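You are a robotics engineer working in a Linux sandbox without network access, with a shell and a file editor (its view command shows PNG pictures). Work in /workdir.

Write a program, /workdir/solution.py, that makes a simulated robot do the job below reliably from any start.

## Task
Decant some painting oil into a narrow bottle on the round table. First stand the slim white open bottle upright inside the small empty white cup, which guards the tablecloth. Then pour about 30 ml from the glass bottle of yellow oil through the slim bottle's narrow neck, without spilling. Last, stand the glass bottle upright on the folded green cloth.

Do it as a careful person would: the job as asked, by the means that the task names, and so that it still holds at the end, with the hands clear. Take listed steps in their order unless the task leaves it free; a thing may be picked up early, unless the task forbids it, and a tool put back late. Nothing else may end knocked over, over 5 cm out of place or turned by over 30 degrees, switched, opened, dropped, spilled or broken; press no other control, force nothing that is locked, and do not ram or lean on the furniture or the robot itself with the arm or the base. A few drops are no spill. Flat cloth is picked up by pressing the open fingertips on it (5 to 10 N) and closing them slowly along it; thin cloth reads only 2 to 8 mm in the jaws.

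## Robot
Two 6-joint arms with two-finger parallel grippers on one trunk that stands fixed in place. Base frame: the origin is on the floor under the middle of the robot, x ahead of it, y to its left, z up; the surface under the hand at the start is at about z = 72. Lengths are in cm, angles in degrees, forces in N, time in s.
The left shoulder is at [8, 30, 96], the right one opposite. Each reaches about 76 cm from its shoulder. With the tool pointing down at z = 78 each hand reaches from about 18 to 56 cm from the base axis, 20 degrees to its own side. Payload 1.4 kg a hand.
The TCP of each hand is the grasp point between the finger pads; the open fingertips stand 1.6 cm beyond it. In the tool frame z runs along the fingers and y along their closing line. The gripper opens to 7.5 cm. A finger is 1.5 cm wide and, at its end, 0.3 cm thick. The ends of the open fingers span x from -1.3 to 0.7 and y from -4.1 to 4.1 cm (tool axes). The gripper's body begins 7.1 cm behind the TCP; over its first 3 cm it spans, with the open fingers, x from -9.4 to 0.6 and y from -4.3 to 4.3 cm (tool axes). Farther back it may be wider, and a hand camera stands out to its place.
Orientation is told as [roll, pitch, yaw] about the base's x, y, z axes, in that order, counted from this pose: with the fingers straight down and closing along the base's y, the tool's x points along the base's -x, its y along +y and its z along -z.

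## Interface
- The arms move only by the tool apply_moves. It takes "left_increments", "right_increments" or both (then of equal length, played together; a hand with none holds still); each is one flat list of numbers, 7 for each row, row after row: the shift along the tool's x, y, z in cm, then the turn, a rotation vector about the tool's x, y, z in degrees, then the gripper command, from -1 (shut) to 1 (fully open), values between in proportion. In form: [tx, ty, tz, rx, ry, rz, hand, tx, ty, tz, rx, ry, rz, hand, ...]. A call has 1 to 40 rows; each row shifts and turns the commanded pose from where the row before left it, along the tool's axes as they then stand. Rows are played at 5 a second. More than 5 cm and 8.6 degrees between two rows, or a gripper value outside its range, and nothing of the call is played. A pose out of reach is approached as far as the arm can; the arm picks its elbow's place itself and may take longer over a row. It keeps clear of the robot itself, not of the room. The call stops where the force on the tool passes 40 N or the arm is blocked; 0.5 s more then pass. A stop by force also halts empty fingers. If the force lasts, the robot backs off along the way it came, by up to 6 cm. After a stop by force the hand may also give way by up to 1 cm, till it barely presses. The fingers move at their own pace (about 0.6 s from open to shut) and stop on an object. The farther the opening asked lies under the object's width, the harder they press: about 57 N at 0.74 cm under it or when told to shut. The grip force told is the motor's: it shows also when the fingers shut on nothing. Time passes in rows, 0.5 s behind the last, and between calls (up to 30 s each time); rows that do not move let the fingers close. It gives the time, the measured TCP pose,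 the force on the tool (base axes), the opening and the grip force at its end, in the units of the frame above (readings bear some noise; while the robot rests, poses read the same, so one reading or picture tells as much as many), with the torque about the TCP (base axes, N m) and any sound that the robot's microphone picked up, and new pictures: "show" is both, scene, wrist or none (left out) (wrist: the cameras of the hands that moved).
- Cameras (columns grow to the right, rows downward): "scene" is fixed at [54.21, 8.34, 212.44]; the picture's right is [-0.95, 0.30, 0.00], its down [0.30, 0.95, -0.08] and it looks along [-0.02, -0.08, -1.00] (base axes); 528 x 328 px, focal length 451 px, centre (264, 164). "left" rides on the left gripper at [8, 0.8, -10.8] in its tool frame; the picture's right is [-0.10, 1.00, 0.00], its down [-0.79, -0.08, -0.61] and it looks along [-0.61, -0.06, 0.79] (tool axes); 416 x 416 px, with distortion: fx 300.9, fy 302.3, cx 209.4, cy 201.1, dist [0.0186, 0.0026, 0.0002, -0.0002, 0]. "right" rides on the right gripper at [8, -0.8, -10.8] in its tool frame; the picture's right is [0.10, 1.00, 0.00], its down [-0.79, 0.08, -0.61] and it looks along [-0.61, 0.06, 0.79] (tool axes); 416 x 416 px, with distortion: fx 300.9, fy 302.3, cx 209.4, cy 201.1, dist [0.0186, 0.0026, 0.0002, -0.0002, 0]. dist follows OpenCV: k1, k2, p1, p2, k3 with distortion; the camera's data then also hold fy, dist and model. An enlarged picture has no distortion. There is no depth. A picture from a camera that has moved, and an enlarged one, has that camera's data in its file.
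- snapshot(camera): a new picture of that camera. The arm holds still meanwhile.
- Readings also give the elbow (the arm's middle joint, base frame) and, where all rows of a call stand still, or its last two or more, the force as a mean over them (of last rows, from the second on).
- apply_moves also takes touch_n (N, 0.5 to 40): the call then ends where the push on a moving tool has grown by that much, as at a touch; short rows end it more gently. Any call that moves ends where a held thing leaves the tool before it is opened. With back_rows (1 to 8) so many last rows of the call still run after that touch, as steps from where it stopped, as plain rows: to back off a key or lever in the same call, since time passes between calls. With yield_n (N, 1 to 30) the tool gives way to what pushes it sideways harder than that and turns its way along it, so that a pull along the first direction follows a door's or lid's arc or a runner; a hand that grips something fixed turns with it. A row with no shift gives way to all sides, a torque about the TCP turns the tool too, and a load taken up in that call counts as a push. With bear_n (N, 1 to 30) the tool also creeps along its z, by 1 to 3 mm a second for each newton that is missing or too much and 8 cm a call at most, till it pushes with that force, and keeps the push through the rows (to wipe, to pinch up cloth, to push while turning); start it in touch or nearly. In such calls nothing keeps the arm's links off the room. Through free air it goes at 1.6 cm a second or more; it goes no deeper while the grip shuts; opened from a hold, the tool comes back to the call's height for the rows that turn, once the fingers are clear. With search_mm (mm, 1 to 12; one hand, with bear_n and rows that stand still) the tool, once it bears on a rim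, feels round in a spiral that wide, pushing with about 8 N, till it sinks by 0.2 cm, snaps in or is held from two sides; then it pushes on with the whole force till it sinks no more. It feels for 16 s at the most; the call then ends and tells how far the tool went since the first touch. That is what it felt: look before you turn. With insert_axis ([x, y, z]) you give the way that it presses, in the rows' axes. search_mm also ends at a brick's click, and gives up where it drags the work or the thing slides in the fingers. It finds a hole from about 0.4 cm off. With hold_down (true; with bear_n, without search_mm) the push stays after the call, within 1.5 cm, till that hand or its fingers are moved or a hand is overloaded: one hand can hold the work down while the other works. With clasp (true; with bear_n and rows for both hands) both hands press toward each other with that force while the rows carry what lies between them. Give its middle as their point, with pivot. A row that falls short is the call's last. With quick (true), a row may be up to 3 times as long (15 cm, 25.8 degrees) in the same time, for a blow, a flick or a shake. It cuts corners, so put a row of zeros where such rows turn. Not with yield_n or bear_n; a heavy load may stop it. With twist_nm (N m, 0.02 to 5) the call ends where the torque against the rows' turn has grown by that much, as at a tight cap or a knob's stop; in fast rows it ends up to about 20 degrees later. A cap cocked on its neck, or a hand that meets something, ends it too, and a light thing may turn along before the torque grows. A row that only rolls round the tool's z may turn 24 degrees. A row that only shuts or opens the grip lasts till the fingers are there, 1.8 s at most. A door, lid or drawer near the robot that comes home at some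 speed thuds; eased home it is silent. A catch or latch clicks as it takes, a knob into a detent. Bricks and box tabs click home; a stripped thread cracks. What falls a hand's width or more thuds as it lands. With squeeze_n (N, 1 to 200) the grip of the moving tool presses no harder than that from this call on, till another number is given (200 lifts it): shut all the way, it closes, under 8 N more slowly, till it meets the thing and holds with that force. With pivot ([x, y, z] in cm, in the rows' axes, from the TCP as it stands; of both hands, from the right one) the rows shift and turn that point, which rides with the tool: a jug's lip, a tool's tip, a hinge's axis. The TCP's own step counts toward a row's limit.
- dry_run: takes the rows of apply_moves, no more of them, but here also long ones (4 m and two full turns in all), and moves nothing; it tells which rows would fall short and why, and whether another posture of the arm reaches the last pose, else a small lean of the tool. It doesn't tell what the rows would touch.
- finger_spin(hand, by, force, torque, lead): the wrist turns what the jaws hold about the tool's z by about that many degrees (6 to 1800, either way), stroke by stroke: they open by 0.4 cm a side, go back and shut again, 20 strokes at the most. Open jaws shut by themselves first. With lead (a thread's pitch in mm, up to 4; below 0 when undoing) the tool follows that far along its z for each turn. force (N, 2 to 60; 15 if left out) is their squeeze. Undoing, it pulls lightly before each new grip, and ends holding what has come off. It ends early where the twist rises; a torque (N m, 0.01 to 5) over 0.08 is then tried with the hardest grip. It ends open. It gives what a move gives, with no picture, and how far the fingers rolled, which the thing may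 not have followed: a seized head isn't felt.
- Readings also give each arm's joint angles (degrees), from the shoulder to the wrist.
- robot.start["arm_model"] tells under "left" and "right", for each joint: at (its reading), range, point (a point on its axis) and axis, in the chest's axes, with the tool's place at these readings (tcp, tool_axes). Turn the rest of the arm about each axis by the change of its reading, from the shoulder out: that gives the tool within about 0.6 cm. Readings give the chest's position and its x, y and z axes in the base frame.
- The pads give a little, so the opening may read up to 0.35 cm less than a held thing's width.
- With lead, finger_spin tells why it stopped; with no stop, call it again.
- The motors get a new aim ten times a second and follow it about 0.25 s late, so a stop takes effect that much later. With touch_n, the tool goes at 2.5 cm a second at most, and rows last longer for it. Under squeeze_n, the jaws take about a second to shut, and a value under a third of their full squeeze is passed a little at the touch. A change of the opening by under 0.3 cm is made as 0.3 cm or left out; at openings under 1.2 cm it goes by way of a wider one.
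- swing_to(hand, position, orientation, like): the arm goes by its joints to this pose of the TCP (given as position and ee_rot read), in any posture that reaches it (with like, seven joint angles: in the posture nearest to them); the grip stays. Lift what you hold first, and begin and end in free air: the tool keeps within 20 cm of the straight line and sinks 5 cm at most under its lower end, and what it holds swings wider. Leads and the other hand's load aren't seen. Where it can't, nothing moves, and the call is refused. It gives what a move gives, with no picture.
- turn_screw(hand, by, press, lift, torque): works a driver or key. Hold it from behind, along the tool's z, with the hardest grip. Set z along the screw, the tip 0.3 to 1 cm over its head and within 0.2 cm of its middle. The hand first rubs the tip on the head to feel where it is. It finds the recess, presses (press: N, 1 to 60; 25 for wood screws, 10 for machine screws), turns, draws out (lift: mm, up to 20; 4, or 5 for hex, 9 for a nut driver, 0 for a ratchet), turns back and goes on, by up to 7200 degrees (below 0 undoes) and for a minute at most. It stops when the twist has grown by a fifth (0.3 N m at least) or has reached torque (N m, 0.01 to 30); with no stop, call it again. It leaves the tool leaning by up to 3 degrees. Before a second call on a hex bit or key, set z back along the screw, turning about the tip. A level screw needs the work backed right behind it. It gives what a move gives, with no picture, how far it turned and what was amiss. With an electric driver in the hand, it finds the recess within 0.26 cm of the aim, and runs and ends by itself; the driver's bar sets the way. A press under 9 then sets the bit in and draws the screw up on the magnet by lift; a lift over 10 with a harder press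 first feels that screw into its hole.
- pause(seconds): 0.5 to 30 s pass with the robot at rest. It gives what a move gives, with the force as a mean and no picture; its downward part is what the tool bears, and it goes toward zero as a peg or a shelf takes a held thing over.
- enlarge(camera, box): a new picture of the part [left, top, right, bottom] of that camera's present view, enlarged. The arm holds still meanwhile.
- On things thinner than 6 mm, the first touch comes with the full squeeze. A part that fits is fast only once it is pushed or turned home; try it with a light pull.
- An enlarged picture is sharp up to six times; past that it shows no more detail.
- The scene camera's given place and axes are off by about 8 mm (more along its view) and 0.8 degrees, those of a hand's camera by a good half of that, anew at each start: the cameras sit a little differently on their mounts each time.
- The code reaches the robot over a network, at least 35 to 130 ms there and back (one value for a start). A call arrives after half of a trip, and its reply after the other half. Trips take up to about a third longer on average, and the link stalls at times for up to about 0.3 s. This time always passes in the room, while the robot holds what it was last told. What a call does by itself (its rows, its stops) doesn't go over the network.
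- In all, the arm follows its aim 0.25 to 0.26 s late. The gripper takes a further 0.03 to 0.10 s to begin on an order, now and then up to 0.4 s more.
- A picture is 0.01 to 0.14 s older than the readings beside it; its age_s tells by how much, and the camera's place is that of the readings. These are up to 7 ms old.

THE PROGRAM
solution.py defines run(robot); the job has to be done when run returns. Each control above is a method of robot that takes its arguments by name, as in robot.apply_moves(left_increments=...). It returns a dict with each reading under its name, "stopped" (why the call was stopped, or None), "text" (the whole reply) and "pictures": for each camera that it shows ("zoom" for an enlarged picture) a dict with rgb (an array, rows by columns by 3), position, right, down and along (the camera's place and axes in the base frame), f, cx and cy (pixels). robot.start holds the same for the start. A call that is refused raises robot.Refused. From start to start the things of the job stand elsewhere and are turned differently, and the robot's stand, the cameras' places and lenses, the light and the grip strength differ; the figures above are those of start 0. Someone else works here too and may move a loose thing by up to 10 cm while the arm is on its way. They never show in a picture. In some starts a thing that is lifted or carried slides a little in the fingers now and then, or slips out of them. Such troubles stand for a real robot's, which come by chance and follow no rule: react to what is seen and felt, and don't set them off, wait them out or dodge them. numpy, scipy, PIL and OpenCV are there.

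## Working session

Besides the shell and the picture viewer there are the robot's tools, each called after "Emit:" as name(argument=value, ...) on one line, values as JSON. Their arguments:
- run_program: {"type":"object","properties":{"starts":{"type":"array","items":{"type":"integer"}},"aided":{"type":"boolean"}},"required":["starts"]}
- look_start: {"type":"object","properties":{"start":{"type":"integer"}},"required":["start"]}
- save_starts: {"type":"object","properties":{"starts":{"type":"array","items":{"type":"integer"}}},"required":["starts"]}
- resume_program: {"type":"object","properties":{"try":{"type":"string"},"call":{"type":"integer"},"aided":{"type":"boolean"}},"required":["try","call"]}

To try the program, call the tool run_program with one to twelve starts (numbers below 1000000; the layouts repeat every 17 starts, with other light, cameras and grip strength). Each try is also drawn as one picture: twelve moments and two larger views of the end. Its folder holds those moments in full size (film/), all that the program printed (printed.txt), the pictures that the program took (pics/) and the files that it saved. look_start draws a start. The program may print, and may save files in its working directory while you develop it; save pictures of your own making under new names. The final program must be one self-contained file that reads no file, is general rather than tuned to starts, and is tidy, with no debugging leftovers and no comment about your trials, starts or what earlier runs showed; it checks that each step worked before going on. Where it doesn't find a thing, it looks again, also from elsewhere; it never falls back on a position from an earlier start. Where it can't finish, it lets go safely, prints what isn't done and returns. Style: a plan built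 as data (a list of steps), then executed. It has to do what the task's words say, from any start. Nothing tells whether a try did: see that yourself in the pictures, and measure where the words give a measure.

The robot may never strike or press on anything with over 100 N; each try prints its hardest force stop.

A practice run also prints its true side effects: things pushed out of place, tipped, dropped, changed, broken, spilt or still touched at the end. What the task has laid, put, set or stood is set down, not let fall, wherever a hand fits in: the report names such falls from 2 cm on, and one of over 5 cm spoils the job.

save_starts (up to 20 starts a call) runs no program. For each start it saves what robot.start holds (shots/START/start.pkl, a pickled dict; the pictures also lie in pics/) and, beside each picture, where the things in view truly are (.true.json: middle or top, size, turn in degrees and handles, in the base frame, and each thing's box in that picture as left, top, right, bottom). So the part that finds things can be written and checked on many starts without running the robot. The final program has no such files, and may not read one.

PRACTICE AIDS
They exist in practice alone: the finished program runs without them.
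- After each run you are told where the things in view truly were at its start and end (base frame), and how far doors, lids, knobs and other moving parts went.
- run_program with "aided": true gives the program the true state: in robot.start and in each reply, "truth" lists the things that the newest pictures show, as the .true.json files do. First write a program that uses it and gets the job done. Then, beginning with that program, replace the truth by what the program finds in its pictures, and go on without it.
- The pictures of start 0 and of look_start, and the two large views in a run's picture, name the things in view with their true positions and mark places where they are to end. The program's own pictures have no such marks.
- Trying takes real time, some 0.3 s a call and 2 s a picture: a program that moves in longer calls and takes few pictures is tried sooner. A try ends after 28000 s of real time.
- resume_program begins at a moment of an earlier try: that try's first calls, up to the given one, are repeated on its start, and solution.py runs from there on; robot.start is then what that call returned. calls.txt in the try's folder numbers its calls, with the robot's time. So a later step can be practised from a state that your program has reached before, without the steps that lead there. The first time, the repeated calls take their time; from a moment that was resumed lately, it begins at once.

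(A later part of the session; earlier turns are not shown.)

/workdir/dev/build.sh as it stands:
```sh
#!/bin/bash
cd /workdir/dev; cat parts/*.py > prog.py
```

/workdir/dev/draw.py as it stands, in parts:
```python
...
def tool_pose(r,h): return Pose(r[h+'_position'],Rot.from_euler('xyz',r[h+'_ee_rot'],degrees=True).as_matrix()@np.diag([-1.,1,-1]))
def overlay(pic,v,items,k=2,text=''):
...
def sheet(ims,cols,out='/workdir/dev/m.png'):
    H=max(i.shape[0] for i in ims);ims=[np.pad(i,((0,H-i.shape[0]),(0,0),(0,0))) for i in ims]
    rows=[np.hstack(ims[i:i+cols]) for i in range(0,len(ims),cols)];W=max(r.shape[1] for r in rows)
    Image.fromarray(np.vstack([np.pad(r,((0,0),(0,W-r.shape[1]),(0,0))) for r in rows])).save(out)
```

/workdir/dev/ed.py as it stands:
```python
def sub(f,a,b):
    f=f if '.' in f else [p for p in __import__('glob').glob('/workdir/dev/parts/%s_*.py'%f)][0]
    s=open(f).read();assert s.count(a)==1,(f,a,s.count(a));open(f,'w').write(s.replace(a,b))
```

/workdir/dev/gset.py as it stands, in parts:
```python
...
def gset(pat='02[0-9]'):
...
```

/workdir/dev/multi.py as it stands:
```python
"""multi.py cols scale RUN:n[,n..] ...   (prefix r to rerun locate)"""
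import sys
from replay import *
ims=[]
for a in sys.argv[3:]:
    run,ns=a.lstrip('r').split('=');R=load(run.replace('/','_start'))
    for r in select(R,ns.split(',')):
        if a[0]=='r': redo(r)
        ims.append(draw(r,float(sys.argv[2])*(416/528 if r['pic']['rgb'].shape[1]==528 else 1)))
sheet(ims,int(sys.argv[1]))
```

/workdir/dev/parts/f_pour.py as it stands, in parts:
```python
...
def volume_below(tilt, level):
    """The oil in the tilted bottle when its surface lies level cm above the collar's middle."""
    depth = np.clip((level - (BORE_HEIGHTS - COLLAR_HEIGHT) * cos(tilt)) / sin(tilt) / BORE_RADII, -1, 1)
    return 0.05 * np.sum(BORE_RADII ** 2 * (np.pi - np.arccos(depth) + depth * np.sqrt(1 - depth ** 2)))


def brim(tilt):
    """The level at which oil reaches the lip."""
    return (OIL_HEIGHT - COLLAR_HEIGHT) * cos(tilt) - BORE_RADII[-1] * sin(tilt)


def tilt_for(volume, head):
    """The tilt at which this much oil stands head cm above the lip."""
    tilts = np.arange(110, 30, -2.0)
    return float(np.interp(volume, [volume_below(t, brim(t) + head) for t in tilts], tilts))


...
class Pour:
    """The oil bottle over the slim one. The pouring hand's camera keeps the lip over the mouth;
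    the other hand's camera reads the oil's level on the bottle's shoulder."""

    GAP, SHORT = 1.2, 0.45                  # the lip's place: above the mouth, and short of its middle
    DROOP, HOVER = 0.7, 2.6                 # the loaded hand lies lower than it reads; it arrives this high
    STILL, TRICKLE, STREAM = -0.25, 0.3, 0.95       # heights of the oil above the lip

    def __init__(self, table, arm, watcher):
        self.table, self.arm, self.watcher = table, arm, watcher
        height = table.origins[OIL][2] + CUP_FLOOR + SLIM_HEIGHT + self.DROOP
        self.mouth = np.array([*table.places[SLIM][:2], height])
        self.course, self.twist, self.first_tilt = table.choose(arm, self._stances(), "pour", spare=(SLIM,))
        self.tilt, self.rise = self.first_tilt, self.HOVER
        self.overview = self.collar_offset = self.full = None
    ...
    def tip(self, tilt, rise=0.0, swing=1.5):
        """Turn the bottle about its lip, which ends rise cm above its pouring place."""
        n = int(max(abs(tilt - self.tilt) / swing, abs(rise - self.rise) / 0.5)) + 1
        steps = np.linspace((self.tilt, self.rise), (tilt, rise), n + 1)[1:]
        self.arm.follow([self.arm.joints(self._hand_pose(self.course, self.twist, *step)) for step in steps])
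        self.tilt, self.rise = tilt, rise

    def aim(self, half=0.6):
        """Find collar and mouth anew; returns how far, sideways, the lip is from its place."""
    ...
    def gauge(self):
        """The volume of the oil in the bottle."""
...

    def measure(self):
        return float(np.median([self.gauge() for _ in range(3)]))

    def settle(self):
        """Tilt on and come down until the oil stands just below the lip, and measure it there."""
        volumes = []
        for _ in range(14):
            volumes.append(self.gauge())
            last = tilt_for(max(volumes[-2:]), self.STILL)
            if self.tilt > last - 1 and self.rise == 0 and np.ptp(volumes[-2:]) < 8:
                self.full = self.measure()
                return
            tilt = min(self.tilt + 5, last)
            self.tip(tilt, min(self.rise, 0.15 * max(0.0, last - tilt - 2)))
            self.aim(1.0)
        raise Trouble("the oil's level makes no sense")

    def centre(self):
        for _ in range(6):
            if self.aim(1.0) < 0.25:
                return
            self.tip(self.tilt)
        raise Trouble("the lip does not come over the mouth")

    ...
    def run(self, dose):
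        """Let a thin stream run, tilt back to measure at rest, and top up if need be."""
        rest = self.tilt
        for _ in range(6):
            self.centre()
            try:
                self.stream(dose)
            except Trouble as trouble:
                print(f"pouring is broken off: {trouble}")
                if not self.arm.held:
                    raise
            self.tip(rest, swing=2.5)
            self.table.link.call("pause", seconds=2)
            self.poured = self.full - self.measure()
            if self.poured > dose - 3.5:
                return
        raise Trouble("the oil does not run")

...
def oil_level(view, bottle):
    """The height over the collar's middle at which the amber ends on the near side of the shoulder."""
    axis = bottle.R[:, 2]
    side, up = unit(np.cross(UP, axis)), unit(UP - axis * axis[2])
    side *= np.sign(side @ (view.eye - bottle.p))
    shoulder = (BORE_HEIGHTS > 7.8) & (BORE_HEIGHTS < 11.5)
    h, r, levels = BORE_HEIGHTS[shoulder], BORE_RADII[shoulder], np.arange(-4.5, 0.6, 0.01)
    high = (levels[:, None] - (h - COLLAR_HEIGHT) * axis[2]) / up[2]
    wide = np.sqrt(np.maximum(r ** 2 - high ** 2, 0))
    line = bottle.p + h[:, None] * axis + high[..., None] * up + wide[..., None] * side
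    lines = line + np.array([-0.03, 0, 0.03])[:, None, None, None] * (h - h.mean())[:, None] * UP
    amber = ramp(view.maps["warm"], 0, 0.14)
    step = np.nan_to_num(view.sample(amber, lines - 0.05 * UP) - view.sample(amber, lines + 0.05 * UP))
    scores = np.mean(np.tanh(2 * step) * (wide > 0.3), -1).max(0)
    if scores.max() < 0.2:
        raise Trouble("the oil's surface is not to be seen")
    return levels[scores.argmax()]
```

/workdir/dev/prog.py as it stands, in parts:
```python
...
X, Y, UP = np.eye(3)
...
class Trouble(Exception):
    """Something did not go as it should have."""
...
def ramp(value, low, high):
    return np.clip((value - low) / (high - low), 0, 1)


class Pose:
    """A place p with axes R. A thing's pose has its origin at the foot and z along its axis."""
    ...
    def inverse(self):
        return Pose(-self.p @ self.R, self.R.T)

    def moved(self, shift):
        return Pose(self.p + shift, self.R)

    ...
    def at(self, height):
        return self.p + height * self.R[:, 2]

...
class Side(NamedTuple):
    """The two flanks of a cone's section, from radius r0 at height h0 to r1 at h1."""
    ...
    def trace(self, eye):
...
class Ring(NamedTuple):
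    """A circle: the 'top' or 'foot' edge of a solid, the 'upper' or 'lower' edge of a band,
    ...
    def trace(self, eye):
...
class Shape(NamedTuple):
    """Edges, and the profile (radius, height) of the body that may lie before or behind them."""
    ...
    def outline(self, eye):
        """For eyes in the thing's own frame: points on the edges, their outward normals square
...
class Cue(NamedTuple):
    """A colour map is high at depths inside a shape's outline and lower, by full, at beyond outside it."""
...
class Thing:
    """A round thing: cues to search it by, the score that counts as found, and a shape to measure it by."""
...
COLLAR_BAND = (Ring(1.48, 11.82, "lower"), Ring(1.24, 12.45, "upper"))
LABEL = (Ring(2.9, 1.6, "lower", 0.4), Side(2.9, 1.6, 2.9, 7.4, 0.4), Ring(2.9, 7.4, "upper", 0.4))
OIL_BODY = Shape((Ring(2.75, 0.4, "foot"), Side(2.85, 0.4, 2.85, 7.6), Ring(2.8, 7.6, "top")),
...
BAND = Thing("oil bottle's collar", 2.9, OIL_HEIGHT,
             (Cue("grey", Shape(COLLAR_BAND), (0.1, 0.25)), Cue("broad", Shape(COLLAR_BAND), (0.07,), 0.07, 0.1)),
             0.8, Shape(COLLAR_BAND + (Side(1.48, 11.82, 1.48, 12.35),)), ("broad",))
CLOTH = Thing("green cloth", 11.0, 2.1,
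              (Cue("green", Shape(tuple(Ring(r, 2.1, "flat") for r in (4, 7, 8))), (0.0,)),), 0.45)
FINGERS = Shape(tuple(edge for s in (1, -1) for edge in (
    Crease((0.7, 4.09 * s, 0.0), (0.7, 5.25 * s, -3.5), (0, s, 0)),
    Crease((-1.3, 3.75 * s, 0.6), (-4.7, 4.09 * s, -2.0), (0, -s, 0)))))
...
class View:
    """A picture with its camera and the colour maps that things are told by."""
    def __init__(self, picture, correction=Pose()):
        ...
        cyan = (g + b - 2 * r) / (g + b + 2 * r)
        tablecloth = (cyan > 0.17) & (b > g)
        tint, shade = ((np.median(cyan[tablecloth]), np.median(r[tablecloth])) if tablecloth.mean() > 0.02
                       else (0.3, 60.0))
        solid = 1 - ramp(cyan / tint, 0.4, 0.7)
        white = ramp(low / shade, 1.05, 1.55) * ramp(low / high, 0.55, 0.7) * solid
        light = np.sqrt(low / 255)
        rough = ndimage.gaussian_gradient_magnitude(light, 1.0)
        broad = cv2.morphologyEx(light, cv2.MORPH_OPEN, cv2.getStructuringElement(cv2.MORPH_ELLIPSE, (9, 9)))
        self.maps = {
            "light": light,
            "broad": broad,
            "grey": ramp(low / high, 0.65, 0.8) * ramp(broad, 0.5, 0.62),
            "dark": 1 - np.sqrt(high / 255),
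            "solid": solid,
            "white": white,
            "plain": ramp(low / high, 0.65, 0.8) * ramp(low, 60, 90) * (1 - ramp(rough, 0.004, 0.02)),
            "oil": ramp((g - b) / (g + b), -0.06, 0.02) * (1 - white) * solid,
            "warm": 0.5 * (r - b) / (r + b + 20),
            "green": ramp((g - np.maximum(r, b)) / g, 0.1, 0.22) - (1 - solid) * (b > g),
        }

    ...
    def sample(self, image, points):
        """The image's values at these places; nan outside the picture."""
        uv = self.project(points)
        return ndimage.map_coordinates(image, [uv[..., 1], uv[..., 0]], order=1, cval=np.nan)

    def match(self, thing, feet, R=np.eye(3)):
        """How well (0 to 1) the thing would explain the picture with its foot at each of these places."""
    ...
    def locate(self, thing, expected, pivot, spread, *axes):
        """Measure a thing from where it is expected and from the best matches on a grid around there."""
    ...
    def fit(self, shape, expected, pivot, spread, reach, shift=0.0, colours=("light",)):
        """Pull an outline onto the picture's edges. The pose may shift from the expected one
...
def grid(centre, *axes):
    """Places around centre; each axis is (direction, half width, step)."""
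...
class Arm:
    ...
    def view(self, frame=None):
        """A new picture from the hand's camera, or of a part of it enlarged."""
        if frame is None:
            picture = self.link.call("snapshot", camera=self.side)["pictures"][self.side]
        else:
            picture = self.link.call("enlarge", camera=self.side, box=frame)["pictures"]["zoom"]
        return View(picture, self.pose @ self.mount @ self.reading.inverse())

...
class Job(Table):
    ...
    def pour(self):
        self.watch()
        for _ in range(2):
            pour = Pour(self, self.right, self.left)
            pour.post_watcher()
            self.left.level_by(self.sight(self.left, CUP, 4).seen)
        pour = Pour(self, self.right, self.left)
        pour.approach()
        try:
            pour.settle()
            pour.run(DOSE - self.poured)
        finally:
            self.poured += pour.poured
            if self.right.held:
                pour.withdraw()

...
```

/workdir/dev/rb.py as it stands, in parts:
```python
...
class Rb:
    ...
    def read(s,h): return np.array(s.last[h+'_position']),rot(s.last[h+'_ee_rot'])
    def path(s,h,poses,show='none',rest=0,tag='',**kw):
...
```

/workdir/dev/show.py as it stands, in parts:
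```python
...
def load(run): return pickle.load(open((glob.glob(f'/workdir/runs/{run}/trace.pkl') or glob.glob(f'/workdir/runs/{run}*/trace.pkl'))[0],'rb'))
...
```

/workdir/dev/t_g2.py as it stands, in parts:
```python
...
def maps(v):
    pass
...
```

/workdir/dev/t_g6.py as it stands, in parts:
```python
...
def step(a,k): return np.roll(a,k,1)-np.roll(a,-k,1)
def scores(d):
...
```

View /workdir/dev/m.png

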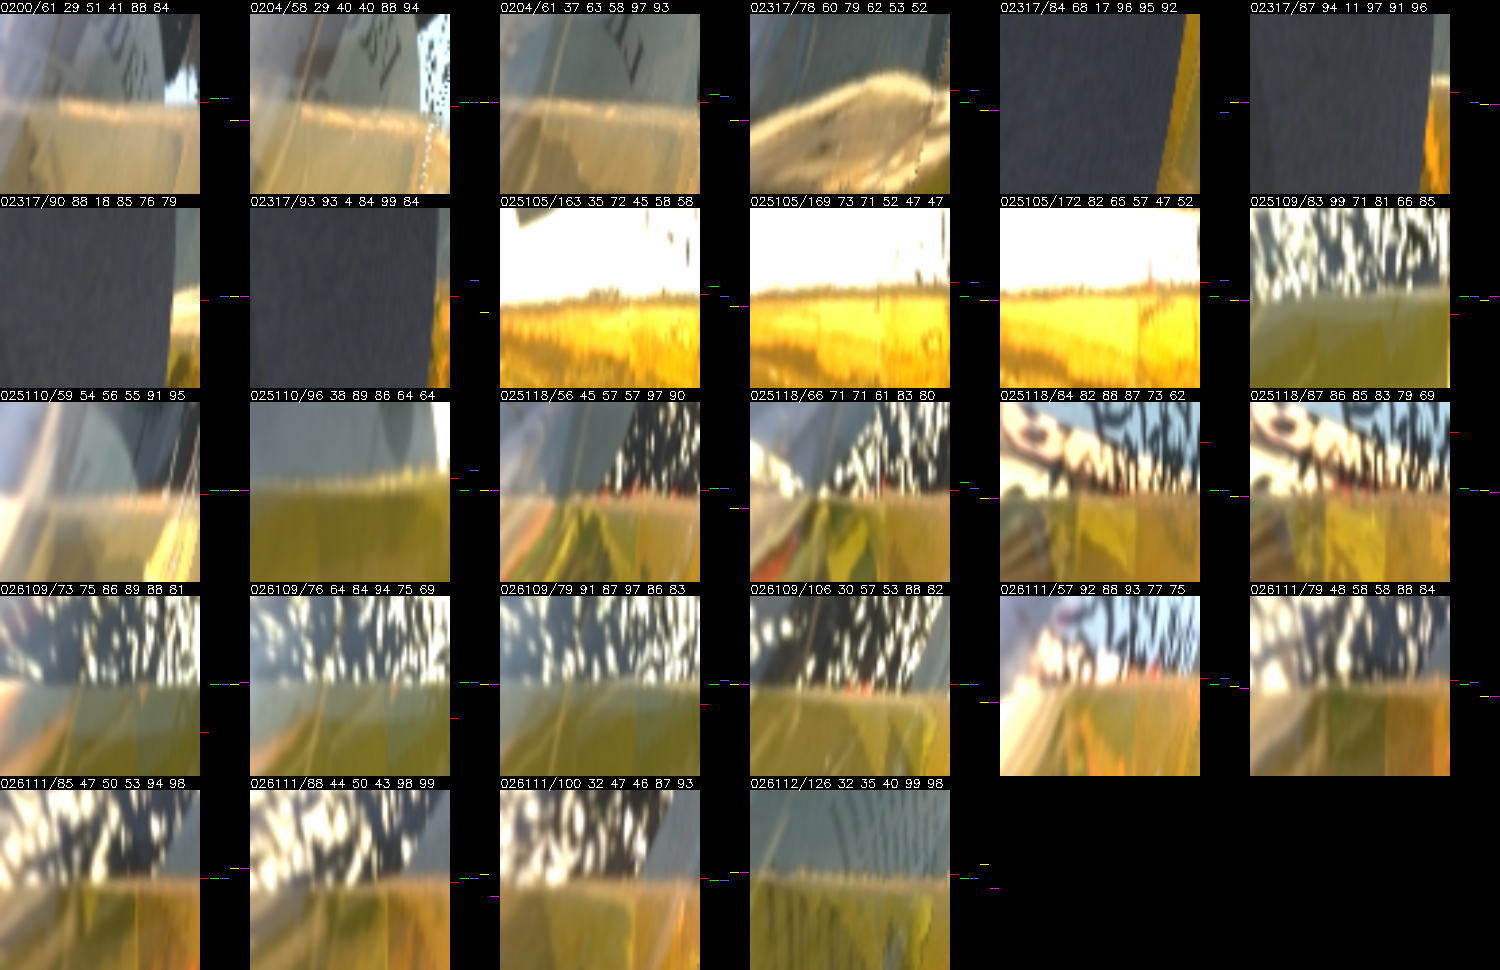

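```bash
cd /workdir/dev; cat > t_g7.py <<'E'
from t_g6 import *
D=[d for d in D if not d['k'].startswith('023')]
PAR=list(product((0.04,0.06),(1,1.5),(40,70),(0.5,1),(8,12)))
def run1(i):
    d=D[i];ref=levels[scores(d)['sum'].max(0).argmax()];o=[]
    r,g,b=d['rgb'].astype(np.float32);ok=d['ok'];amber=ramp(0.5*(r-b)/(r+b+20),0,0.14);red=np.sqrt(r/255);m=lambda a:np.mean(a*ok,-1);f1=m(np.tanh(2*step(amber,5)))
    for th,w,W,p,lag in PAR:
        e=np.tanh((step(red,5)/th)**2);f2=m(e*(1-np.roll(e,lag,1)));wide=np.maximum(m(step(ndimage.uniform_filter1d(amber,W,1),W//2)),0)
        s=((f1+w*f2)*wide**p).max(0);far=np.abs(levels-ref)>0.1;o.append((s[far].max()/s[~far].max(),levels[s.argmax()]-ref,s.max()))
    return o
if __name__=='__main__':
    A=np.array(Pool(2).map(run1,range(len(D))))
    for j,p in enumerate(PAR): print(p,np.percentile(A[:,j,0],[50,90,98,100]).round(2),'sd %.3f'%A[:,j,1].std(),'min %.2f'%A[:,j,2].min())
E
time python t_g7.py
```

```text
(0.04, 1, 40, 0.5, 8) [0.46 0.69 0.93 1.08] sd 0.027 min 0.49
(0.04, 1, 40, 0.5, 12) [0.44 0.64 0.8  0.99] sd 0.021 min 0.52
(0.04, 1, 40, 1, 8) [0.42 0.66 0.99 1.13] sd 0.035 min 0.32
(0.04, 1, 40, 1, 12) [0.41 0.63 0.91 1.02] sd 0.022 min 0.34
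(0.04, 1, 70, 0.5, 8) [0.48 0.69 0.9  1.08] sd 0.027 min 0.52
(0.04, 1, 70, 0.5, 12) [0.46 0.67 0.79 0.98] sd 0.021 min 0.54
(0.04, 1, 70, 1, 8) [0.46 0.68 0.94 1.08] sd 0.027 min 0.36
(0.04, 1, 70, 1, 12) [0.44 0.65 0.8  1.  ] sd 0.021 min 0.38
(0.04, 1.5, 40, 0.5, 8) [0.48 0.71 0.84 1.09] sd 0.027 min 0.58
(0.04, 1.5, 40, 0.5, 12) [0.45 0.67 0.78 0.92] sd 0.021 min 0.62
(0.04, 1.5, 40, 1, 8) [0.44 0.69 0.9  1.11] sd 0.028 min 0.38
(0.04, 1.5, 40, 1, 12) [0.41 0.64 0.82 0.96] sd 0.021 min 0.41
(0.04, 1.5, 70, 0.5, 8) [0.51 0.72 0.86 1.06] sd 0.028 min 0.61
(0.04, 1.5, 70, 0.5, 12) [0.48 0.69 0.8  0.91] sd 0.022 min 0.63
(0.04, 1.5, 70, 1, 8) [0.48 0.71 0.85 1.1 ] sd 0.027 min 0.42
(0.04, 1.5, 70, 1, 12) [0.45 0.67 0.79 0.93] sd 0.021 min 0.45
(0.06, 1, 40, 0.5, 8) [0.44 0.64 0.89 0.99] sd 0.024 min 0.55
(0.06, 1, 40, 0.5, 12) [0.43 0.63 0.79 0.88] sd 0.020 min 0.57
(0.06, 1, 40, 1, 8) [0.41 0.61 0.92 1.08] sd 0.029 min 0.37
(0.06, 1, 40, 1, 12) [0.4  0.61 0.86 0.93] sd 0.020 min 0.38
(0.06, 1, 70, 0.5, 8) [0.46 0.66 0.81 1.  ] sd 0.024 min 0.58
(0.06, 1, 70, 0.5, 12) [0.45 0.63 0.74 0.85] sd 0.020 min 0.58
(0.06, 1, 70, 1, 8) [0.44 0.64 0.86 0.99] sd 0.024 min 0.41
(0.06, 1, 70, 1, 12) [0.43 0.63 0.79 0.88] sd 0.020 min 0.41
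(0.06, 1.5, 40, 0.5, 8) [0.45 0.66 0.8  1.02] sd 0.026 min 0.67
(0.06, 1.5, 40, 0.5, 12) [0.43 0.64 0.75 0.83] sd 0.020 min 0.69
(0.06, 1.5, 40, 1, 8) [0.42 0.64 0.86 1.  ] sd 0.026 min 0.44
(0.06, 1.5, 40, 1, 12) [0.39 0.61 0.75 0.83] sd 0.020 min 0.46
(0.06, 1.5, 70, 0.5, 8) [0.47 0.66 0.8  1.02] sd 0.026 min 0.71
(0.06, 1.5, 70, 0.5, 12) [0.45 0.64 0.75 0.84] sd 0.020 min 0.70
(0.06, 1.5, 70, 1, 8) [0.45 0.67 0.8  1.01] sd 0.026 min 0.49
(0.06, 1.5, 70, 1, 12) [0.43 0.64 0.74 0.82] sd 0.020 min 0.49
real	0m19.547s
user	0m33.801s
sys	0m2.629s
```

```bash
cd /workdir/dev; python - <<'E'
from show import *
G=pickle.load(open('/tmp/gset.pkl','rb'))
for k in G:
    V=[]
    for g in G[k][::3]:
        v=View(g['pic'],Pose(*g['corr']));S=g['S']
        p,n,l=(x[0] for x in Shape(COLLAR_BAND).outline((S.inverse()@v.eye)[None]));p=(p-0.14*n)[l>0]
        rgb=np.asarray(g['pic']['rgb'],np.float32)
        V.append(np.stack([v.sample(rgb.min(2),S@p),v.sample(rgb.max(2),S@p)],1))
    V=np.vstack(V);print(k,'low',np.nanpercentile(V[:,0],[5,50,95]).round(),'high',np.nanpercentile(V[:,1],[5,50,95]).round())
E
```

```text
020_start0 low [ 90. 159. 192.] high [ 95. 174. 211.]
020_start4 low [ 89. 162. 202.] high [ 92. 169. 206.]
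023_start17 low [ 81. 138. 174.] high [ 90. 150. 192.]
024_start17 low [ 91. 164. 205.] high [101. 178. 217.]
025_start105 low [ 86. 142. 198.] high [ 93. 154. 208.]
025_start109 low [ 89. 163. 199.] high [ 91. 169. 205.]
025_start110 low [ 93. 155. 197.] high [ 96. 159. 207.]
025_start118 low [ 72. 147. 189.] high [ 75. 153. 196.]
026_start109 low [ 90. 170. 205.] high [ 92. 174. 212.]
026_start111 low [ 86. 144. 195.] high [ 92. 157. 204.]
026_start112 low [ 81. 158. 193.] high [ 83. 171. 208.]
026_start118 low [ 77. 153. 192.] high [ 80. 161. 201.]
```

```bash
cd /workdir/dev; cat > t_g8.py <<'E'
import sys
from show import *
from multiprocessing import Pool
np.set_printoptions(suppress=True,precision=2,linewidth=220)
G=pickle.load(open('/tmp/gset.pkl','rb'))
OUT=(Ring(1.48,11.82,"lower"),Side(1.48,11.82,1.48,12.35));SH=Shape(OUT+(Ring(1.24,12.45,"upper",0.5),))
T={'both':Thing('x',1,1,(Cue("grey",Shape(COLLAR_BAND),(0.1,0.25)),Cue("broad",SH,(0.07,),0.07,0.25)),0.8,SH,("broad",)),
 'matte':Thing('x',1,1,(Cue("grey2",Shape(COLLAR_BAND),(0.1,0.25)),Cue("matte",SH,(0.07,),0.07,0.25)),0.8,SH,("matte",)),
 'matte1':Thing('x',1,1,(Cue("matte",SH,(0.07,0.2),0.07,0.3),),0.8,SH,("matte",)),
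}
def one(k):
    res=[];rng=np.random.default_rng(0)
    for g in G[k]:
        v=View(g['pic'],Pose(*g['corr']));S=g['E'] if (k,g['n'])==('026_start109',106) else g['S'];row=[]
        rgb=cv2.GaussianBlur(np.asarray(g['pic']["rgb"],np.float32),(0,0),0.7)+6;low,high=rgb.min(2),rgb.max(2)
        m=cv2.morphologyEx(v.maps['light']*(1-0.5*ramp(high,225,245)),cv2.MORPH_OPEN,cv2.getStructuringElement(cv2.MORPH_ELLIPSE,(9,9)))
        v.maps['matte']=m;v.maps['grey2']=ramp(low/high,0.65,0.8)*ramp(m,0.5,0.62)
        E=S.moved(rng.normal(size=2)*0.25@v.axes[:2])
        for nm,t in T.items():
            sh=grid(np.zeros(3),(v.axes[0],1.5,0.06),(v.axes[1],1.5,0.06));far=np.linalg.norm(sh,axis=1)>0.2
            sc=v.match(t,S.p+sh,S.R)
            try: s=v.locate(t,E,E.at(12.1),(0.3,0.3,0.5,2),(v.axes[0],0.8,0.06),(v.axes[1],0.8,0.06));d=v.axes[:2]@(s.seen.at(12.1)-S.at(12.1));q=s.quality
            except Trouble: d=[9,9];q=0
            row.append((sc[~far].max(),sc[far].max()/sc[~far].max(),q,*d))
        res.append((g['n'],row))
    return k,res
if __name__=='__main__':
    A=[]
    for k,res in Pool(2).imap(one,[k for k in G if k[:3]!='023']):
        for n,row in res:
            A.append(row);row=np.array(row)
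            if row[:,1].max()>0.95 or np.abs(row[:,4]).max()>0.08: print(k,n,'ratio',row[:,1],'q',row[:,2],'dz',row[:,4])
    A=np.array(A);print(list(T));print('min score',A[...,0].min(0),'median',np.median(A[...,0],0));print('ratio',np.percentile(A[...,1],[50,95,100],axis=0));print('q',np.percentile(A[...,2],[0,5,50],axis=0));print('dz',np.percentile(A[...,4],[5,50,95],axis=0))
E
time python t_g8.py
```

```text
025_start110 105 ratio [1.08 0.38 0.59] q [0.82 0.92 0.92] dz [-0.01 -0.02 -0.02]
['both', 'matte', 'matte1']
min score [0.28 0.48 0.46] median [0.78 0.87 0.87]
ratio [[0.42 0.39 0.57]
 [0.7  0.53 0.65]
 [1.08 0.65 0.73]]
q [[0.68 0.71 0.71]
 [0.73 0.84 0.84]
 [0.93 0.96 0.96]]
dz [[-0.01 -0.01 -0.01]
 [ 0.    0.    0.  ]
 [ 0.02  0.01  0.01]]
real	1m24.545s
user	2m22.991s
sys	0m4.532s
```

```bash
cd /workdir/dev; python - <<'E'
from ed import sub
sub('c','''        broad = cv2.morphologyEx(light, cv2.MORPH_OPEN, cv2.getStructuringElement(cv2.MORPH_ELLIPSE, (9, 9)))
''','''        disc = cv2.getStructuringElement(cv2.MORPH_ELLIPSE, (9, 9))
        matte = cv2.morphologyEx(light * (1 - 0.5 * ramp(high, 225, 245)), cv2.MORPH_OPEN, disc)
''')
sub('c','''            "broad": broad,
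            "grey": ramp(low / high, 0.65, 0.8) * ramp(broad, 0.5, 0.62),
''','''            "red": np.sqrt(r / 255),
            "matte": matte,
            "grey": ramp(low / high, 0.65, 0.8) * ramp(matte, 0.5, 0.62),
''')
sub('b','''             (Cue("grey", Shape(COLLAR_BAND), (0.1, 0.25)), Cue("broad", Shape(COLLAR_BAND), (0.07,), 0.07, 0.1)),
             0.8, Shape(COLLAR_BAND + (Side(1.48, 11.82, 1.48, 12.35),)), ("broad",))
''','''             (Cue("grey", Shape(COLLAR_BAND), (0.1, 0.25)), Cue("matte", COLLAR_FLANK, (0.07,), 0.07, 0.25)),
             0.8, COLLAR_FLANK, ("matte",))
''')
sub('b','''LABEL = (''','''COLLAR_FLANK = Shape((Ring(1.48, 11.82, "lower"), Side(1.48, 11.82, 1.48, 12.35), Ring(1.24, 12.45, "upper", 0.5)))
LABEL = (''')
s=open('parts/f_pour.py').read()
i=s.index('    lines = line + np.array([-0.03')
s=s[:i]+'''    lines = line + np.linspace(-0.04, 0.04, 5)[:, None, None, None] * (h - h.mean())[:, None] * UP
    warm, red = (np.nan_to_num(view.sample(view.maps[colour], lines)) for colour in ("warm", "red"))

    def fall(strip, rows):
        return (np.roll(strip, rows, 1) - np.roll(strip, -rows, 1)) * (wide > 0.3)

    amber, edge = ramp(warm, 0, 0.14), np.tanh((fall(red, 5) / 0.06) ** 2)
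    sharp = np.tanh(2 * fall(amber, 5)) + 1.5 * edge * (1 - np.roll(edge, 12, 1))
    oil_below = fall(ndimage.uniform_filter1d(amber, 70, 1), 35)
    scores = (sharp.mean(-1) * np.maximum(oil_below.mean(-1), 0)).max(0)
    if scores.max() < 0.2:
        raise Trouble("the oil's surface is not to be seen")
    return levels[scores.argmax()]
'''
s=s.replace('np.arange(-4.5, 0.6, 0.01)','np.arange(-4.8, 1.0, 0.01)').replace('''"""The height over the collar's middle at which the amber ends on the near side of the shoulder."""''','''"""The height over the collar's middle of the sharp line on the shoulder that has amber below it."""''')
open('parts/f_pour.py','w').write(s)
sub('f','''    def measure(self):
        return float(np.median([self.gauge() for _ in range(3)]))

    def settle(self):
        """Tilt on and come down until the oil stands just below the lip, and measure it there."""
        volumes = []
        for _ in range(14):
            volumes.append(self.gauge())
            last = tilt_for(max(volumes[-2:]), self.STILL)
            if self.tilt > last - 1 and self.rise == 0 and np.ptp(volumes[-2:]) < 8:
                self.full = self.measure()
                return
            tilt = min(self.tilt + 5, last)
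            self.tip(tilt, min(self.rise, 0.15 * max(0.0, last - tilt - 2)))
            self.aim(1.0)
        raise Trouble("the oil's level makes no sense")
''','''    def measure(self):
        """Tilt on and come down until the oil stands just below the lip; returns its volume as read on the way."""
        volumes = []
        for _ in range(16):
            volumes.append(self.gauge())
            ahead = tilt_for(max(volumes[-2:]), self.STILL) - self.tilt
            if ahead < 0.6 and self.rise == 0 and len(volumes) > 2 and np.std(volumes[-3:]) < 3:
                return float(np.median(volumes[-4:]))
            step = min(ahead, 5, max(ahead / 2, 1.5))
            self.tip(self.tilt + step, min(self.rise, 0.15 * max(0.0, ahead - step - 2)))
            self.aim(1.0)
        raise Trouble("the oil's level makes no sense")
''')
sub('f','''        rest = self.tilt
        for _ in range(6):
            self.centre()
''','''        self.full = self.measure()
        for _ in range(6):
            self.centre()
''')
sub('f','''            self.tip(rest, swing=2.5)
''','''            self.tip(max(self.first_tilt, tilt_for(self.full - self.poured, self.STILL) - 6), swing=2.5)
''')
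sub('f','''"pause", seconds=2)''','''"pause", seconds=1.5)''')
sub('f','STILL, TRICKLE, STREAM = -0.25, 0.3, 0.95','STILL, TRICKLE, STREAM = -0.15, 0.3, 0.95')
sub('g','''            pour.settle()
''','')
E
./build.sh; python - <<'E'
import sys; sys.path.insert(0,'/workdir/dev')
from show import *
G=pickle.load(open('/tmp/gset.pkl','rb'))
for k in G:
    if k[:3]<'024': continue
    o=[]
    for g in G[k]:
        v=View(g['pic'],Pose(*g['corr']));E=g['E']
        try:
            b=v.locate(BAND,E,E.at(12.1),(0.3,0.3,0.5,2),(v.axes[0],2 if g['first'] else .8,0.06),(v.axes[1],2 if g['first'] else .8,0.06)).seen;L=oil_level(v,b)
            o.append('%.0f:%.0f(%.0f)'%(E.tilt,volume_below(E.tilt,L),100*(L-brim(E.tilt))))
        except Trouble as e: o.append(str(e))
    print(k,*o)
E
```

```text
024_start17 58:172(-250) 63:170(-193) 68:170(-124) 73:172(-54) 75:171(-26) 75:170(-27) 78:171(14) 79:171(29) 80:173(52) 81:167(58) 82:161(56) 83:156(57) 84:151(63) 83:145(51) 83:144(44) 75:144(-72)
025_start105 52:158(-354) 52:159(-354) 52:159(-350) 57:157(-296) 61:158(-240) 67:156(-166) 72:156(-94) 77:154(-28) 80:155(13) 81:153(28) 82:153(49) 83:150(58) 84:144(54) 85:140(60) 85:135(54) 86:129(61) 86:124(49) 86:123(51) 78:125(-69)
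025_start109 63:217(-58) 66:220(-24) 69:218(2) 71:219(28) 74:214(40) 75:211(48) 76:204(42) 76:197(37) 77:194(43) 78:189(42) 78:189(42) 78:186(42) 78:184(41) 66:183(-117)
025_start110 51:216(-177) 56:215(-131) 62:215(-78) 66:216(-29) 69:217(2) 72:216(27) 73:214(38) 74:209(40) 75:206(44) 76:198(38) 77:194(40) 77:187(35) 77:190(38) 77:189(36) 67:188(-93)
025_start118 64:191(-126) 69:195(-59) 71:193(-30) 74:193(3) 76:194(35) 78:190(43) 78:186(40) 79:183(46) 79:179(45) 80:177(54) 80:172(43) 72:174(-63) 74:174(-38) 77:173(1) 79:173(33) 79:173(40) 80:171(44) 81:167(47) 72:169(-72)
026_start109 63:220(-46) 65:221(-25) 68:222(1) 70:220(23) 71:219(29) 73:216(38) 74:211(37) 75:205(35) 75:204(38) 76:200(36) 76:196(39) 77:193(37) 76:194(31) 77:191(39) 77:190(33) 66:189(-112)
026_start111 64:193(-126) 69:194(-63) 72:196(-24) 74:194(3) 76:192(25) 77:191(39) 78:187(42) 79:185(47) 79:179(45) 80:174(47) 80:174(46) 80:170(49) 81:165(45) 72:167(-73)
026_start112 64:191(-130) 69:192(-63) 72:191(-26) 74:190(2) 77:185(22) 77:184(27) 78:182(36) 78:180(37) 79:178(43) 80:177(53) 80:170(47) 81:169(52) 81:168(49) 82:161(53) 72:166(-72) 75:165(-41) 77:162(-7) 79:162(22) 80:162(36) 81:162(42) 72:165(-81) 74:161(-53) 72:164(-77) 74:162(-49) 77:161(-13) 72:165(-77) 75:163(-43) 77:162(-14) 79:161(18) 80:162(30) 81:162(39) 81:160(44) 72:164(-77)
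026_start118 64:192(-130) 69:193(-64) 72:194(-24) 75:195(12) 76:192(22) 77:191(38) 78:187(45) 78:185(47) 79:180(45) 80:175(49) 80:171(48) 81:166(44) 81:165(42) 81:162(38) 72:166(-78) 74:165(-44) 77:164(-15) 79:162(17) 72:164(-80) 74:165(-46) 77:163(-8) 80:163(25) 80:160(21) 72:165(-75)
```

```bash
cd /workdir/dev; grep -h mount ../runs/02[56]*/trace.txt | paste - - ; grep -E '^(3[4-9]|4[0-5]|6[0-8]) ' ../runs/026_start118/trace.txt | cut -c1-190; python multi.py 3 1.2 026/118=0,41,45,68
```

```text
0 t0 mount left [ 0.4   0.45 -0.24]	0 t0 mount right [-0.46  0.24  0.39]
0 t0 mount left [ 0.42 -0.11 -0.17]	0 t0 mount right [ 0.12 -0.12 -0.35]
0 t0 mount left [-0.37  0.15  0.47]	0 t0 mount right [-0.91  0.1   0.29]
0 t0 mount left [-0.23  0.31 -0.27]	0 t0 mount right [ 0.33  0.18 -0.09]
0 t0 mount left [ 0.7   0.16 -0.27]	0 t0 mount right [-0. -0.  0.]
0 t0 mount left [ 0.24 -0.07 -0.27]	0 t0 mount right [ 0. -0.  0.]
0 t0 mount left [ 0.42 -0.11 -0.17]	0 t0 mount right [ 0.12 -0.12 -0.35]
0 t0 mount left [-0.23  0.31 -0.27]	0 t0 mount right [ 0.33  0.18 -0.09]
0 t0 mount left [ 0.7   0.16 -0.27]	0 t0 mount right [-0. -0.  0.]
0 t0 mount left [ 0.24 -0.07 -0.27]	0 t0 mount right [ 0. -0.  0.]
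34 t85 watch 0.71 0.51 0.88 oil  [48.9  3.3]e[0.1 0.2] cup [64.1 13.6]e[0.4 0.7] gree [ 54.4 -16.7]e[ 0.2 -0. ]
35 t85   see OIL sc 0.52 q 0.88 (0.14 0.88) d [-0.99  1.82 -0.07] lean [2.  0.6 0. ] true-place [ 1.07 -1.62  0.07]
36 t95 r 26 at [50.  -1.9 85.9] err [0.01 0.12 0.19] dq [ 0.2 -0.1 -0.5  0.5 -0.4 -0. ] sl 17 op 7.50
37 t95   see OIL sc 0.59 q 0.85 (0.24 0.85) d [ 1.62 -1.31  1.47] lean [ 4.4 -1.1 -0. ] true-place [-0.56 -0.31 -1.4 ]
38 t97 r 3 at [50.8  0.2 83.9] err [ 0.17 -0.04  0.01] dq [-0.   0.3 -0.8  0.4 -0.3 -0.4] sl 17 op 7.50
39 t97   see OIL sc 0.60 q 0.81 (0.81 0.81) d [ 0.03 -0.09  0.25] lean [ 0.2 -0.3  0. ] true-place [-0.58 -0.22 -1.66]
40 t100 r 4 at [49.5  3.6 81.1] err [-0.09 -0.07  0.32] dq [-0.1 -0.3  0.4  0.   0.8 -0.1] sl 17 op 7.50
41 t100   see OIL sc 0.47 q 0.77 (0.43 0.59 0.77) d [-0.05  0.54  0.04] lean [-0.  0.  0.] true-place [-0.73 -0.36 -1.7 ]
42 t101 r 1 at [49.5  4.3 81. ] err [-0.01  0.01  0.21] dq [-0.1 -0.4  0.7 -0.8  0.5  0.3] sl 16 op 7.50
43 t104 MOVED linseed oil bottle [48.9  4.1 79.1] -> [49.5  4.2 79.2] tilt 1
43 t104 GRIP 5.62 [-0.05 -0.17  7.3 ] bend [ 3.4  -3.29  0.94]
44 t106 r 9 at [49.6  4.2 87.4] err [ 0.12 -0.1  -0.37] dq [-0.1  0.2  0.5 -1.  -0.2  0.1] sl 16 op 5.42 T [49.7  4.1 82.8] 6
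45 t106   inhand true-own [-0.06 -0.26 -4.48] tilt 6 own 1
45 t106   see COLLAR sc 0.16 q 0.45 (0.31 0.26 0.45) d [0.55 0.13 0.04] lean [ 0.  0. -0.] 
45 t106   see COLLAR sc 1.00 q 0.47 (0.37 0.13 0.17 0.32 0.47) d [-0.1  -0.97  1.32] lean [ 2.6 -0.3  0. ] 
45 t106 ## setback: the oil bottle's collar is not clear to see
45 t106 ## free the hands after a setback
60 t164   see OIL sc 0.69 q 0.84 (0.84 0.84) d [ 0.46 -1.06  1.73] lean [ 2.6  0.6 -0. ] true-place [-0.38 -0.38 -1.55]
61 t166 r 3 at [50.9  1.1 84. ] err [ 0.   -0.12 -0.04] dq [-0.1 -0.4  0.7 -0.5 -0.3  0.1] sl 16 op 7.50
62 t166   see OIL sc 0.57 q 0.79 (0.79 0.79) d [ 0.11 -0.08  0.1 ] lean [ 0.2  0.3 -0. ] true-place [-0.49 -0.3  -1.65]
63 t169 r 5 at [49.7  4.6 80.1] err [-0.27 -0.07 -0.69] dq [ 0.   0.5  0.8 -0.8  0.1  0.1] sl 15 op 7.50
64 t169   see OIL sc 0.42 q 0.90 (0.43 0.90 0.64) d [0.19 0.19 0.11] lean [0. 0. 0.] true-place [-0.69 -0.49 -1.76]
65 t171 r 1 at [50.2  4.8 81.1] err [ 0.06 -0.06  0.24] dq [-0.1 -0.  -0.5  0.8  0.1 -0.1] sl 14 op 7.50
66 t173 MOVED linseed oil bottle [49.5  4.4 79.1] -> [50.3  4.6 79.2] tilt 0
66 t173 GRIP 5.62 [-0.01 -0.13  7.29] bend [ 3.69 -3.24  0.71]
67 t176 r 9 at [50.3  5.  87.8] err [ 0.08  0.12 -0.03] dq [ 0.   0.7 -1.   0.4  0.4 -0.1] sl 14 op 5.62 T [50.5  4.8 85.8] 0
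68 t176   inhand true-own [ 0.26  0.03 -1.89] tilt 0 own 0
68 t176   see COLLAR sc 0.36 q 0.97 (0.40 0.97) d [ 0.7   0.17 -0.01] lean [-0.   0.1  0. ] 
68 t176 SLID oil bottle [-0.03 -0.72  0.01] 0.02
68 t176 ## pour 30 ml into the slim bottle
```

View /workdir/dev/m.png

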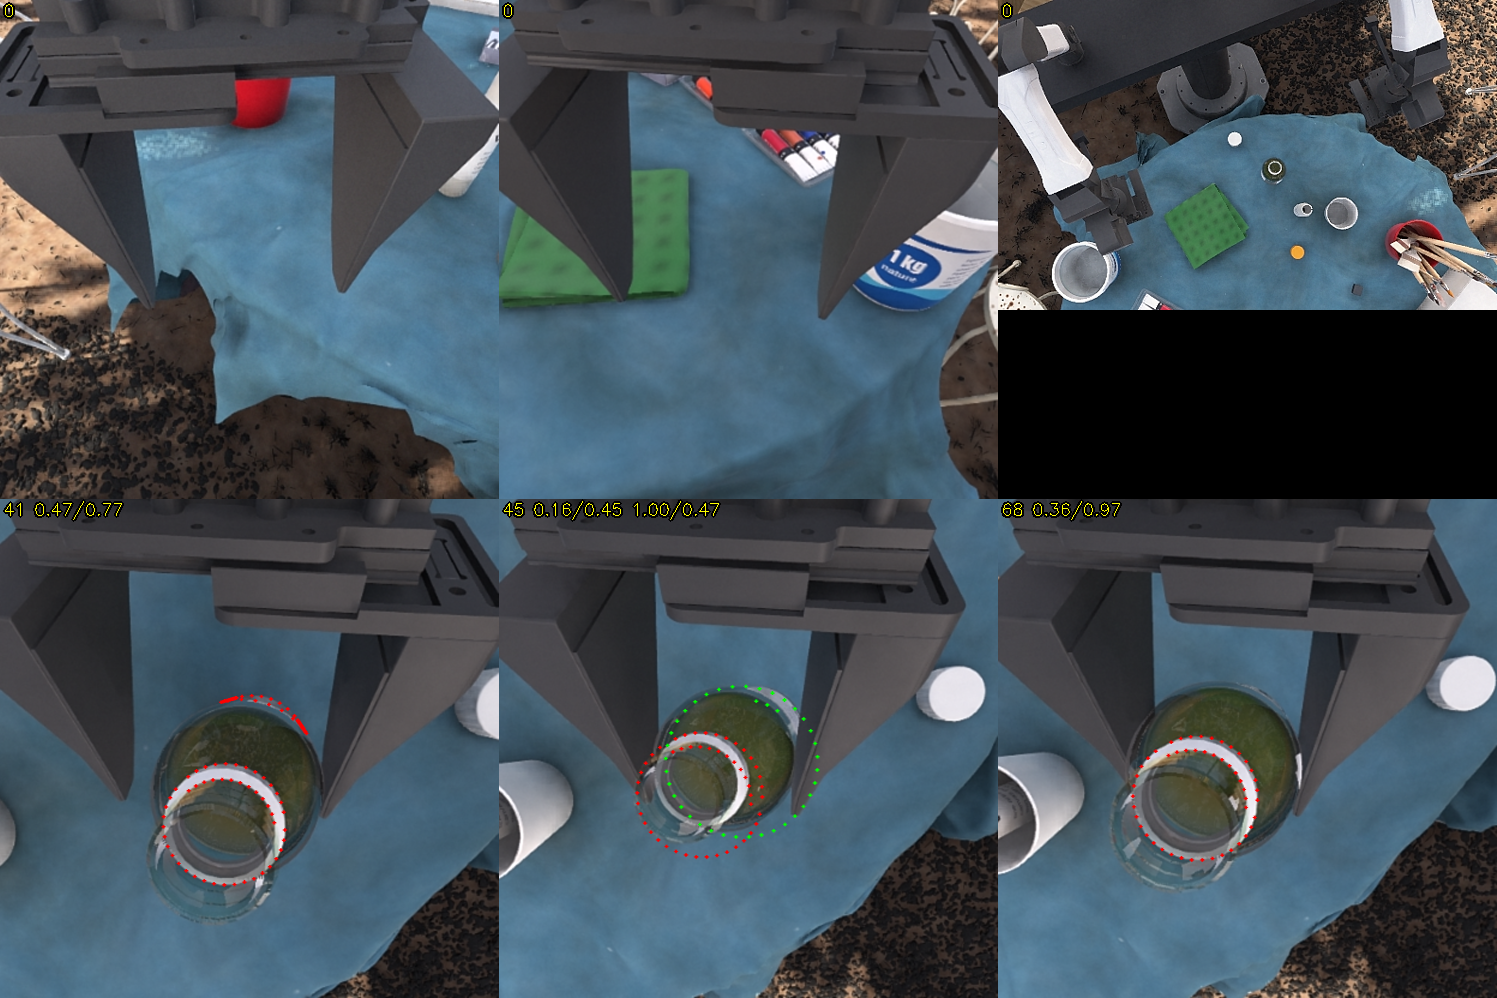

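```bash
cd /workdir/dev; grep -E '^(4[5-9]|5[0-7]) ' ../runs/026_start118/trace.txt | cut -c1-170; cat t_fing.py; ls ../shots | tr '\n' ' '
```

```text
45 t106   inhand true-own [-0.06 -0.26 -4.48] tilt 6 own 1
45 t106   see COLLAR sc 0.16 q 0.45 (0.31 0.26 0.45) d [0.55 0.13 0.04] lean [ 0.  0. -0.] 
45 t106   see COLLAR sc 1.00 q 0.47 (0.37 0.13 0.17 0.32 0.47) d [-0.1  -0.97  1.32] lean [ 2.6 -0.3  0. ] 
45 t106 ## setback: the oil bottle's collar is not clear to see
45 t106 ## free the hands after a setback
46 t109 r 2 at [49.4  4.4 88.6] err [-0.11  0.13 -0.06] dq [ 0.2  0.3 -0.7  0.8 -0.1 -0.3] sl 16 op 5.42 T [49.4  4.3 83.9] 7
48 t123 r 58 at [ 37.  -20.9  91.5] err [ 0.12 -0.    0.24] dq [ 0.1 -0.7  0.2 -0.6 -0.2  0.4] sl 16 op 5.22 T [ 37.1 -20.9  87. ] 2
48 t123 ## set a bottle down to take it anew
50 t137 r 53 at [49.2  4.1 86.5] err [-0.11 -0.18 -0.51] dq [-0.1  0.6 -0.3  1.  -0.2 -0.1] sl 12 op 5.22 T [49.2  4.1 81.4] 4
51 t139 r 8 at [49.7  5.  84.1] err [0.33 0.7  3.12] dq [ 0.1 -2.  -0.3 -1.2  4.   0.5] sl 12 op 5.20 T [49.9  5.1 79.2] 0
52 t141 r 2 at [49.6  4.9 84.1] err [0.28 0.62 3.47] dq [-0.1 -2.2 -0.6 -0.4  4.5 -0.3] sl 12 op 5.20 T [49.9  5.1 79.2] 0
53 t142 r 3 at [49.4  4.7 84.2] err [0.05 0.41 0.15] dq [ 0.2  0.4 -0.1 -1.8  1.2 -0.4] sl 12 op 5.20 T [49.6  4.7 79.2] 2
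55 t147 r 9 at [49.8  2.2 93.9] err [-0.14  0.11 -0.2 ] dq [ 0.2  0.1 -0.1  0.3 -0.6 -0. ] sl 16 op 7.50
55 t147 ## pick up the oil bottle
56 t154 r 23 at [38.9 -3.  96.3] err [ 0.02 -0.12 -0.36] dq [-0.2  0.5  0.   0.1  0.1 -0.1] sl 29 op 7.50
57 t154 watch 0.65 0.51 0.88 oil  [49.2  4.4]e[0.3 0. ] cup [64.2 13.7]e[0.3 0.6] gree [ 54.5 -16.6]e[ 0.1 -0.1]
import pickle
from draw import *
np.set_printoptions(suppress=True,linewidth=200,precision=2)
def fingers(q):
    return Shape(tuple(e for s in(1,-1) for e in(
        Crease((0.7,s*q[0],0.0),(0.7,s*q[1],-3.5),(0,s,0)),
        Crease((-1.3,s*q[2],0.6),(-4.7,s*q[3],-2.0),(0,-s,0)))))
q=np.array([4.4,5.7,3.9,4.2])
S=[pickle.load(open(f'../shots/{s}/start.pkl','rb')) for s in range(17)]
V=[(st,h,View(st['pictures'][h]),tool_pose(st,h)) for st in S for h in('left','right')]
def run(q):
    D=[];ims=[];T=[]
    for st,h,v,tp in V:
        f=v.fit(fingers(q),tp,tp.p,(0.3,0.3,0.3,0.3),0.8,colour='dark');T.append(np.r_[(f.place-tp.p)@tp.R,f.quality])
        P,N,L=(a[0] for a in fingers(q).outline((f.seen.inverse()@v.eye)[None]))
        g,w=v._nearest_edges(v.maps['dark'],f.seen@P,N@f.seen.R.T,0.2);D.append(np.where(w>0.5,g,np.nan))
        ims.append(overlay(st['pictures'][h],v,[(fingers(q),f.seen,(255,0,0))],1.0,'%.2f'%f.quality))
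    T=np.array(T);M=np.nanmedian(D,0).reshape(4,12);M=(M[:2]+M[2:])/2
    print(q,T[0::2].mean(0),T[1::2].mean(0),T.std(0),T[:,3].min());print(M)
    return np.r_[T.mean(0)[[0,2]]*2,M.ravel()],ims
for it in range(2):
    r,_=run(q);J=np.array([(run(q+d)[0]-r)/0.1 for d in np.eye(4)*0.1]).T
    q=q-np.linalg.lstsq(J,r,rcond=None)[0]
print('final');r,ims=run(q)
sheet(ims[:12],4)
0 1 10 11 12 13 14 15 16 2 3 4 5 6 7 8 9 
```

```bash
cd /workdir/dev; for r in ../runs/02[4-6]*; do echo -n "$(basename $r) "; grep -oE '^[0-9]+ t[0-9]+ r .* op [0-9.]+' $r/trace.txt | awk '{print $NF}' | grep -v 7.50 | sort | uniq -c | tr '\n' ' ' | tr -s ' '; echo; done; cat > t_mount.py <<'E'
import glob
from show import *
np.set_printoptions(suppress=True,linewidth=200,precision=2)
P=[]
for s in sorted(glob.glob('../shots/*/start.pkl')):
    st=pickle.load(open(s,'rb'))
    for h in('left','right'): P.append((s.split('/')[2]+h[0],st['pictures'][h],tool_pose(st,h)))
for f in sorted(glob.glob('../runs/025*/trace.pkl')):
    R=pickle.load(open(f,'rb'))
    for h,r,ref in zip('lr',R[:2],P[:2]):
        cam=lambda p:Pose(p['position'],np.array([p['right'],p['down'],p['along']]).T)
        P.append((f.split('/')[2][9:]+h,r['pic'],cam(r['pic'])@cam(ref[1]).inverse()@ref[2]))
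if __name__=='__main__':
    ims=[]
    for nm,pic,tp in P:
        v=View(pic);f=v.fit(FINGERS,tp,tp.p,(0.3,)*4,0.8,colours=("dark",))
        if f.quality<0.85: print(nm,'q %.2f'%f.quality,(tp.p-f.place)@tp.R);ims.append(overlay(pic,v,[(FINGERS,f.seen,(255,0,0)),(FINGERS,tp,(0,255,0))],1,nm+' %.2f'%f.quality))
    sheet(ims,4)
E
python t_mount.py
```

```text
024_start17  29 5.71 7 7.51 
025_start105  36 5.61 10 5.71 15 7.51 
025_start109  21 5.60 2 5.63 7 7.49 
025_start110  22 5.64 1 5.72 
025_start111  10 5.74 
025_start112  8 5.71 
025_start118  25 5.72 1 5.76 
026_start109  24 5.60 7 7.49 
026_start111  22 5.74 
026_start112  15 5.69 25 5.71 
026_start118  3 5.20 2 5.22 2 5.42 19 5.60 13 5.62 
112r q 0.69 [-0.47 -0.11  0.27]
```

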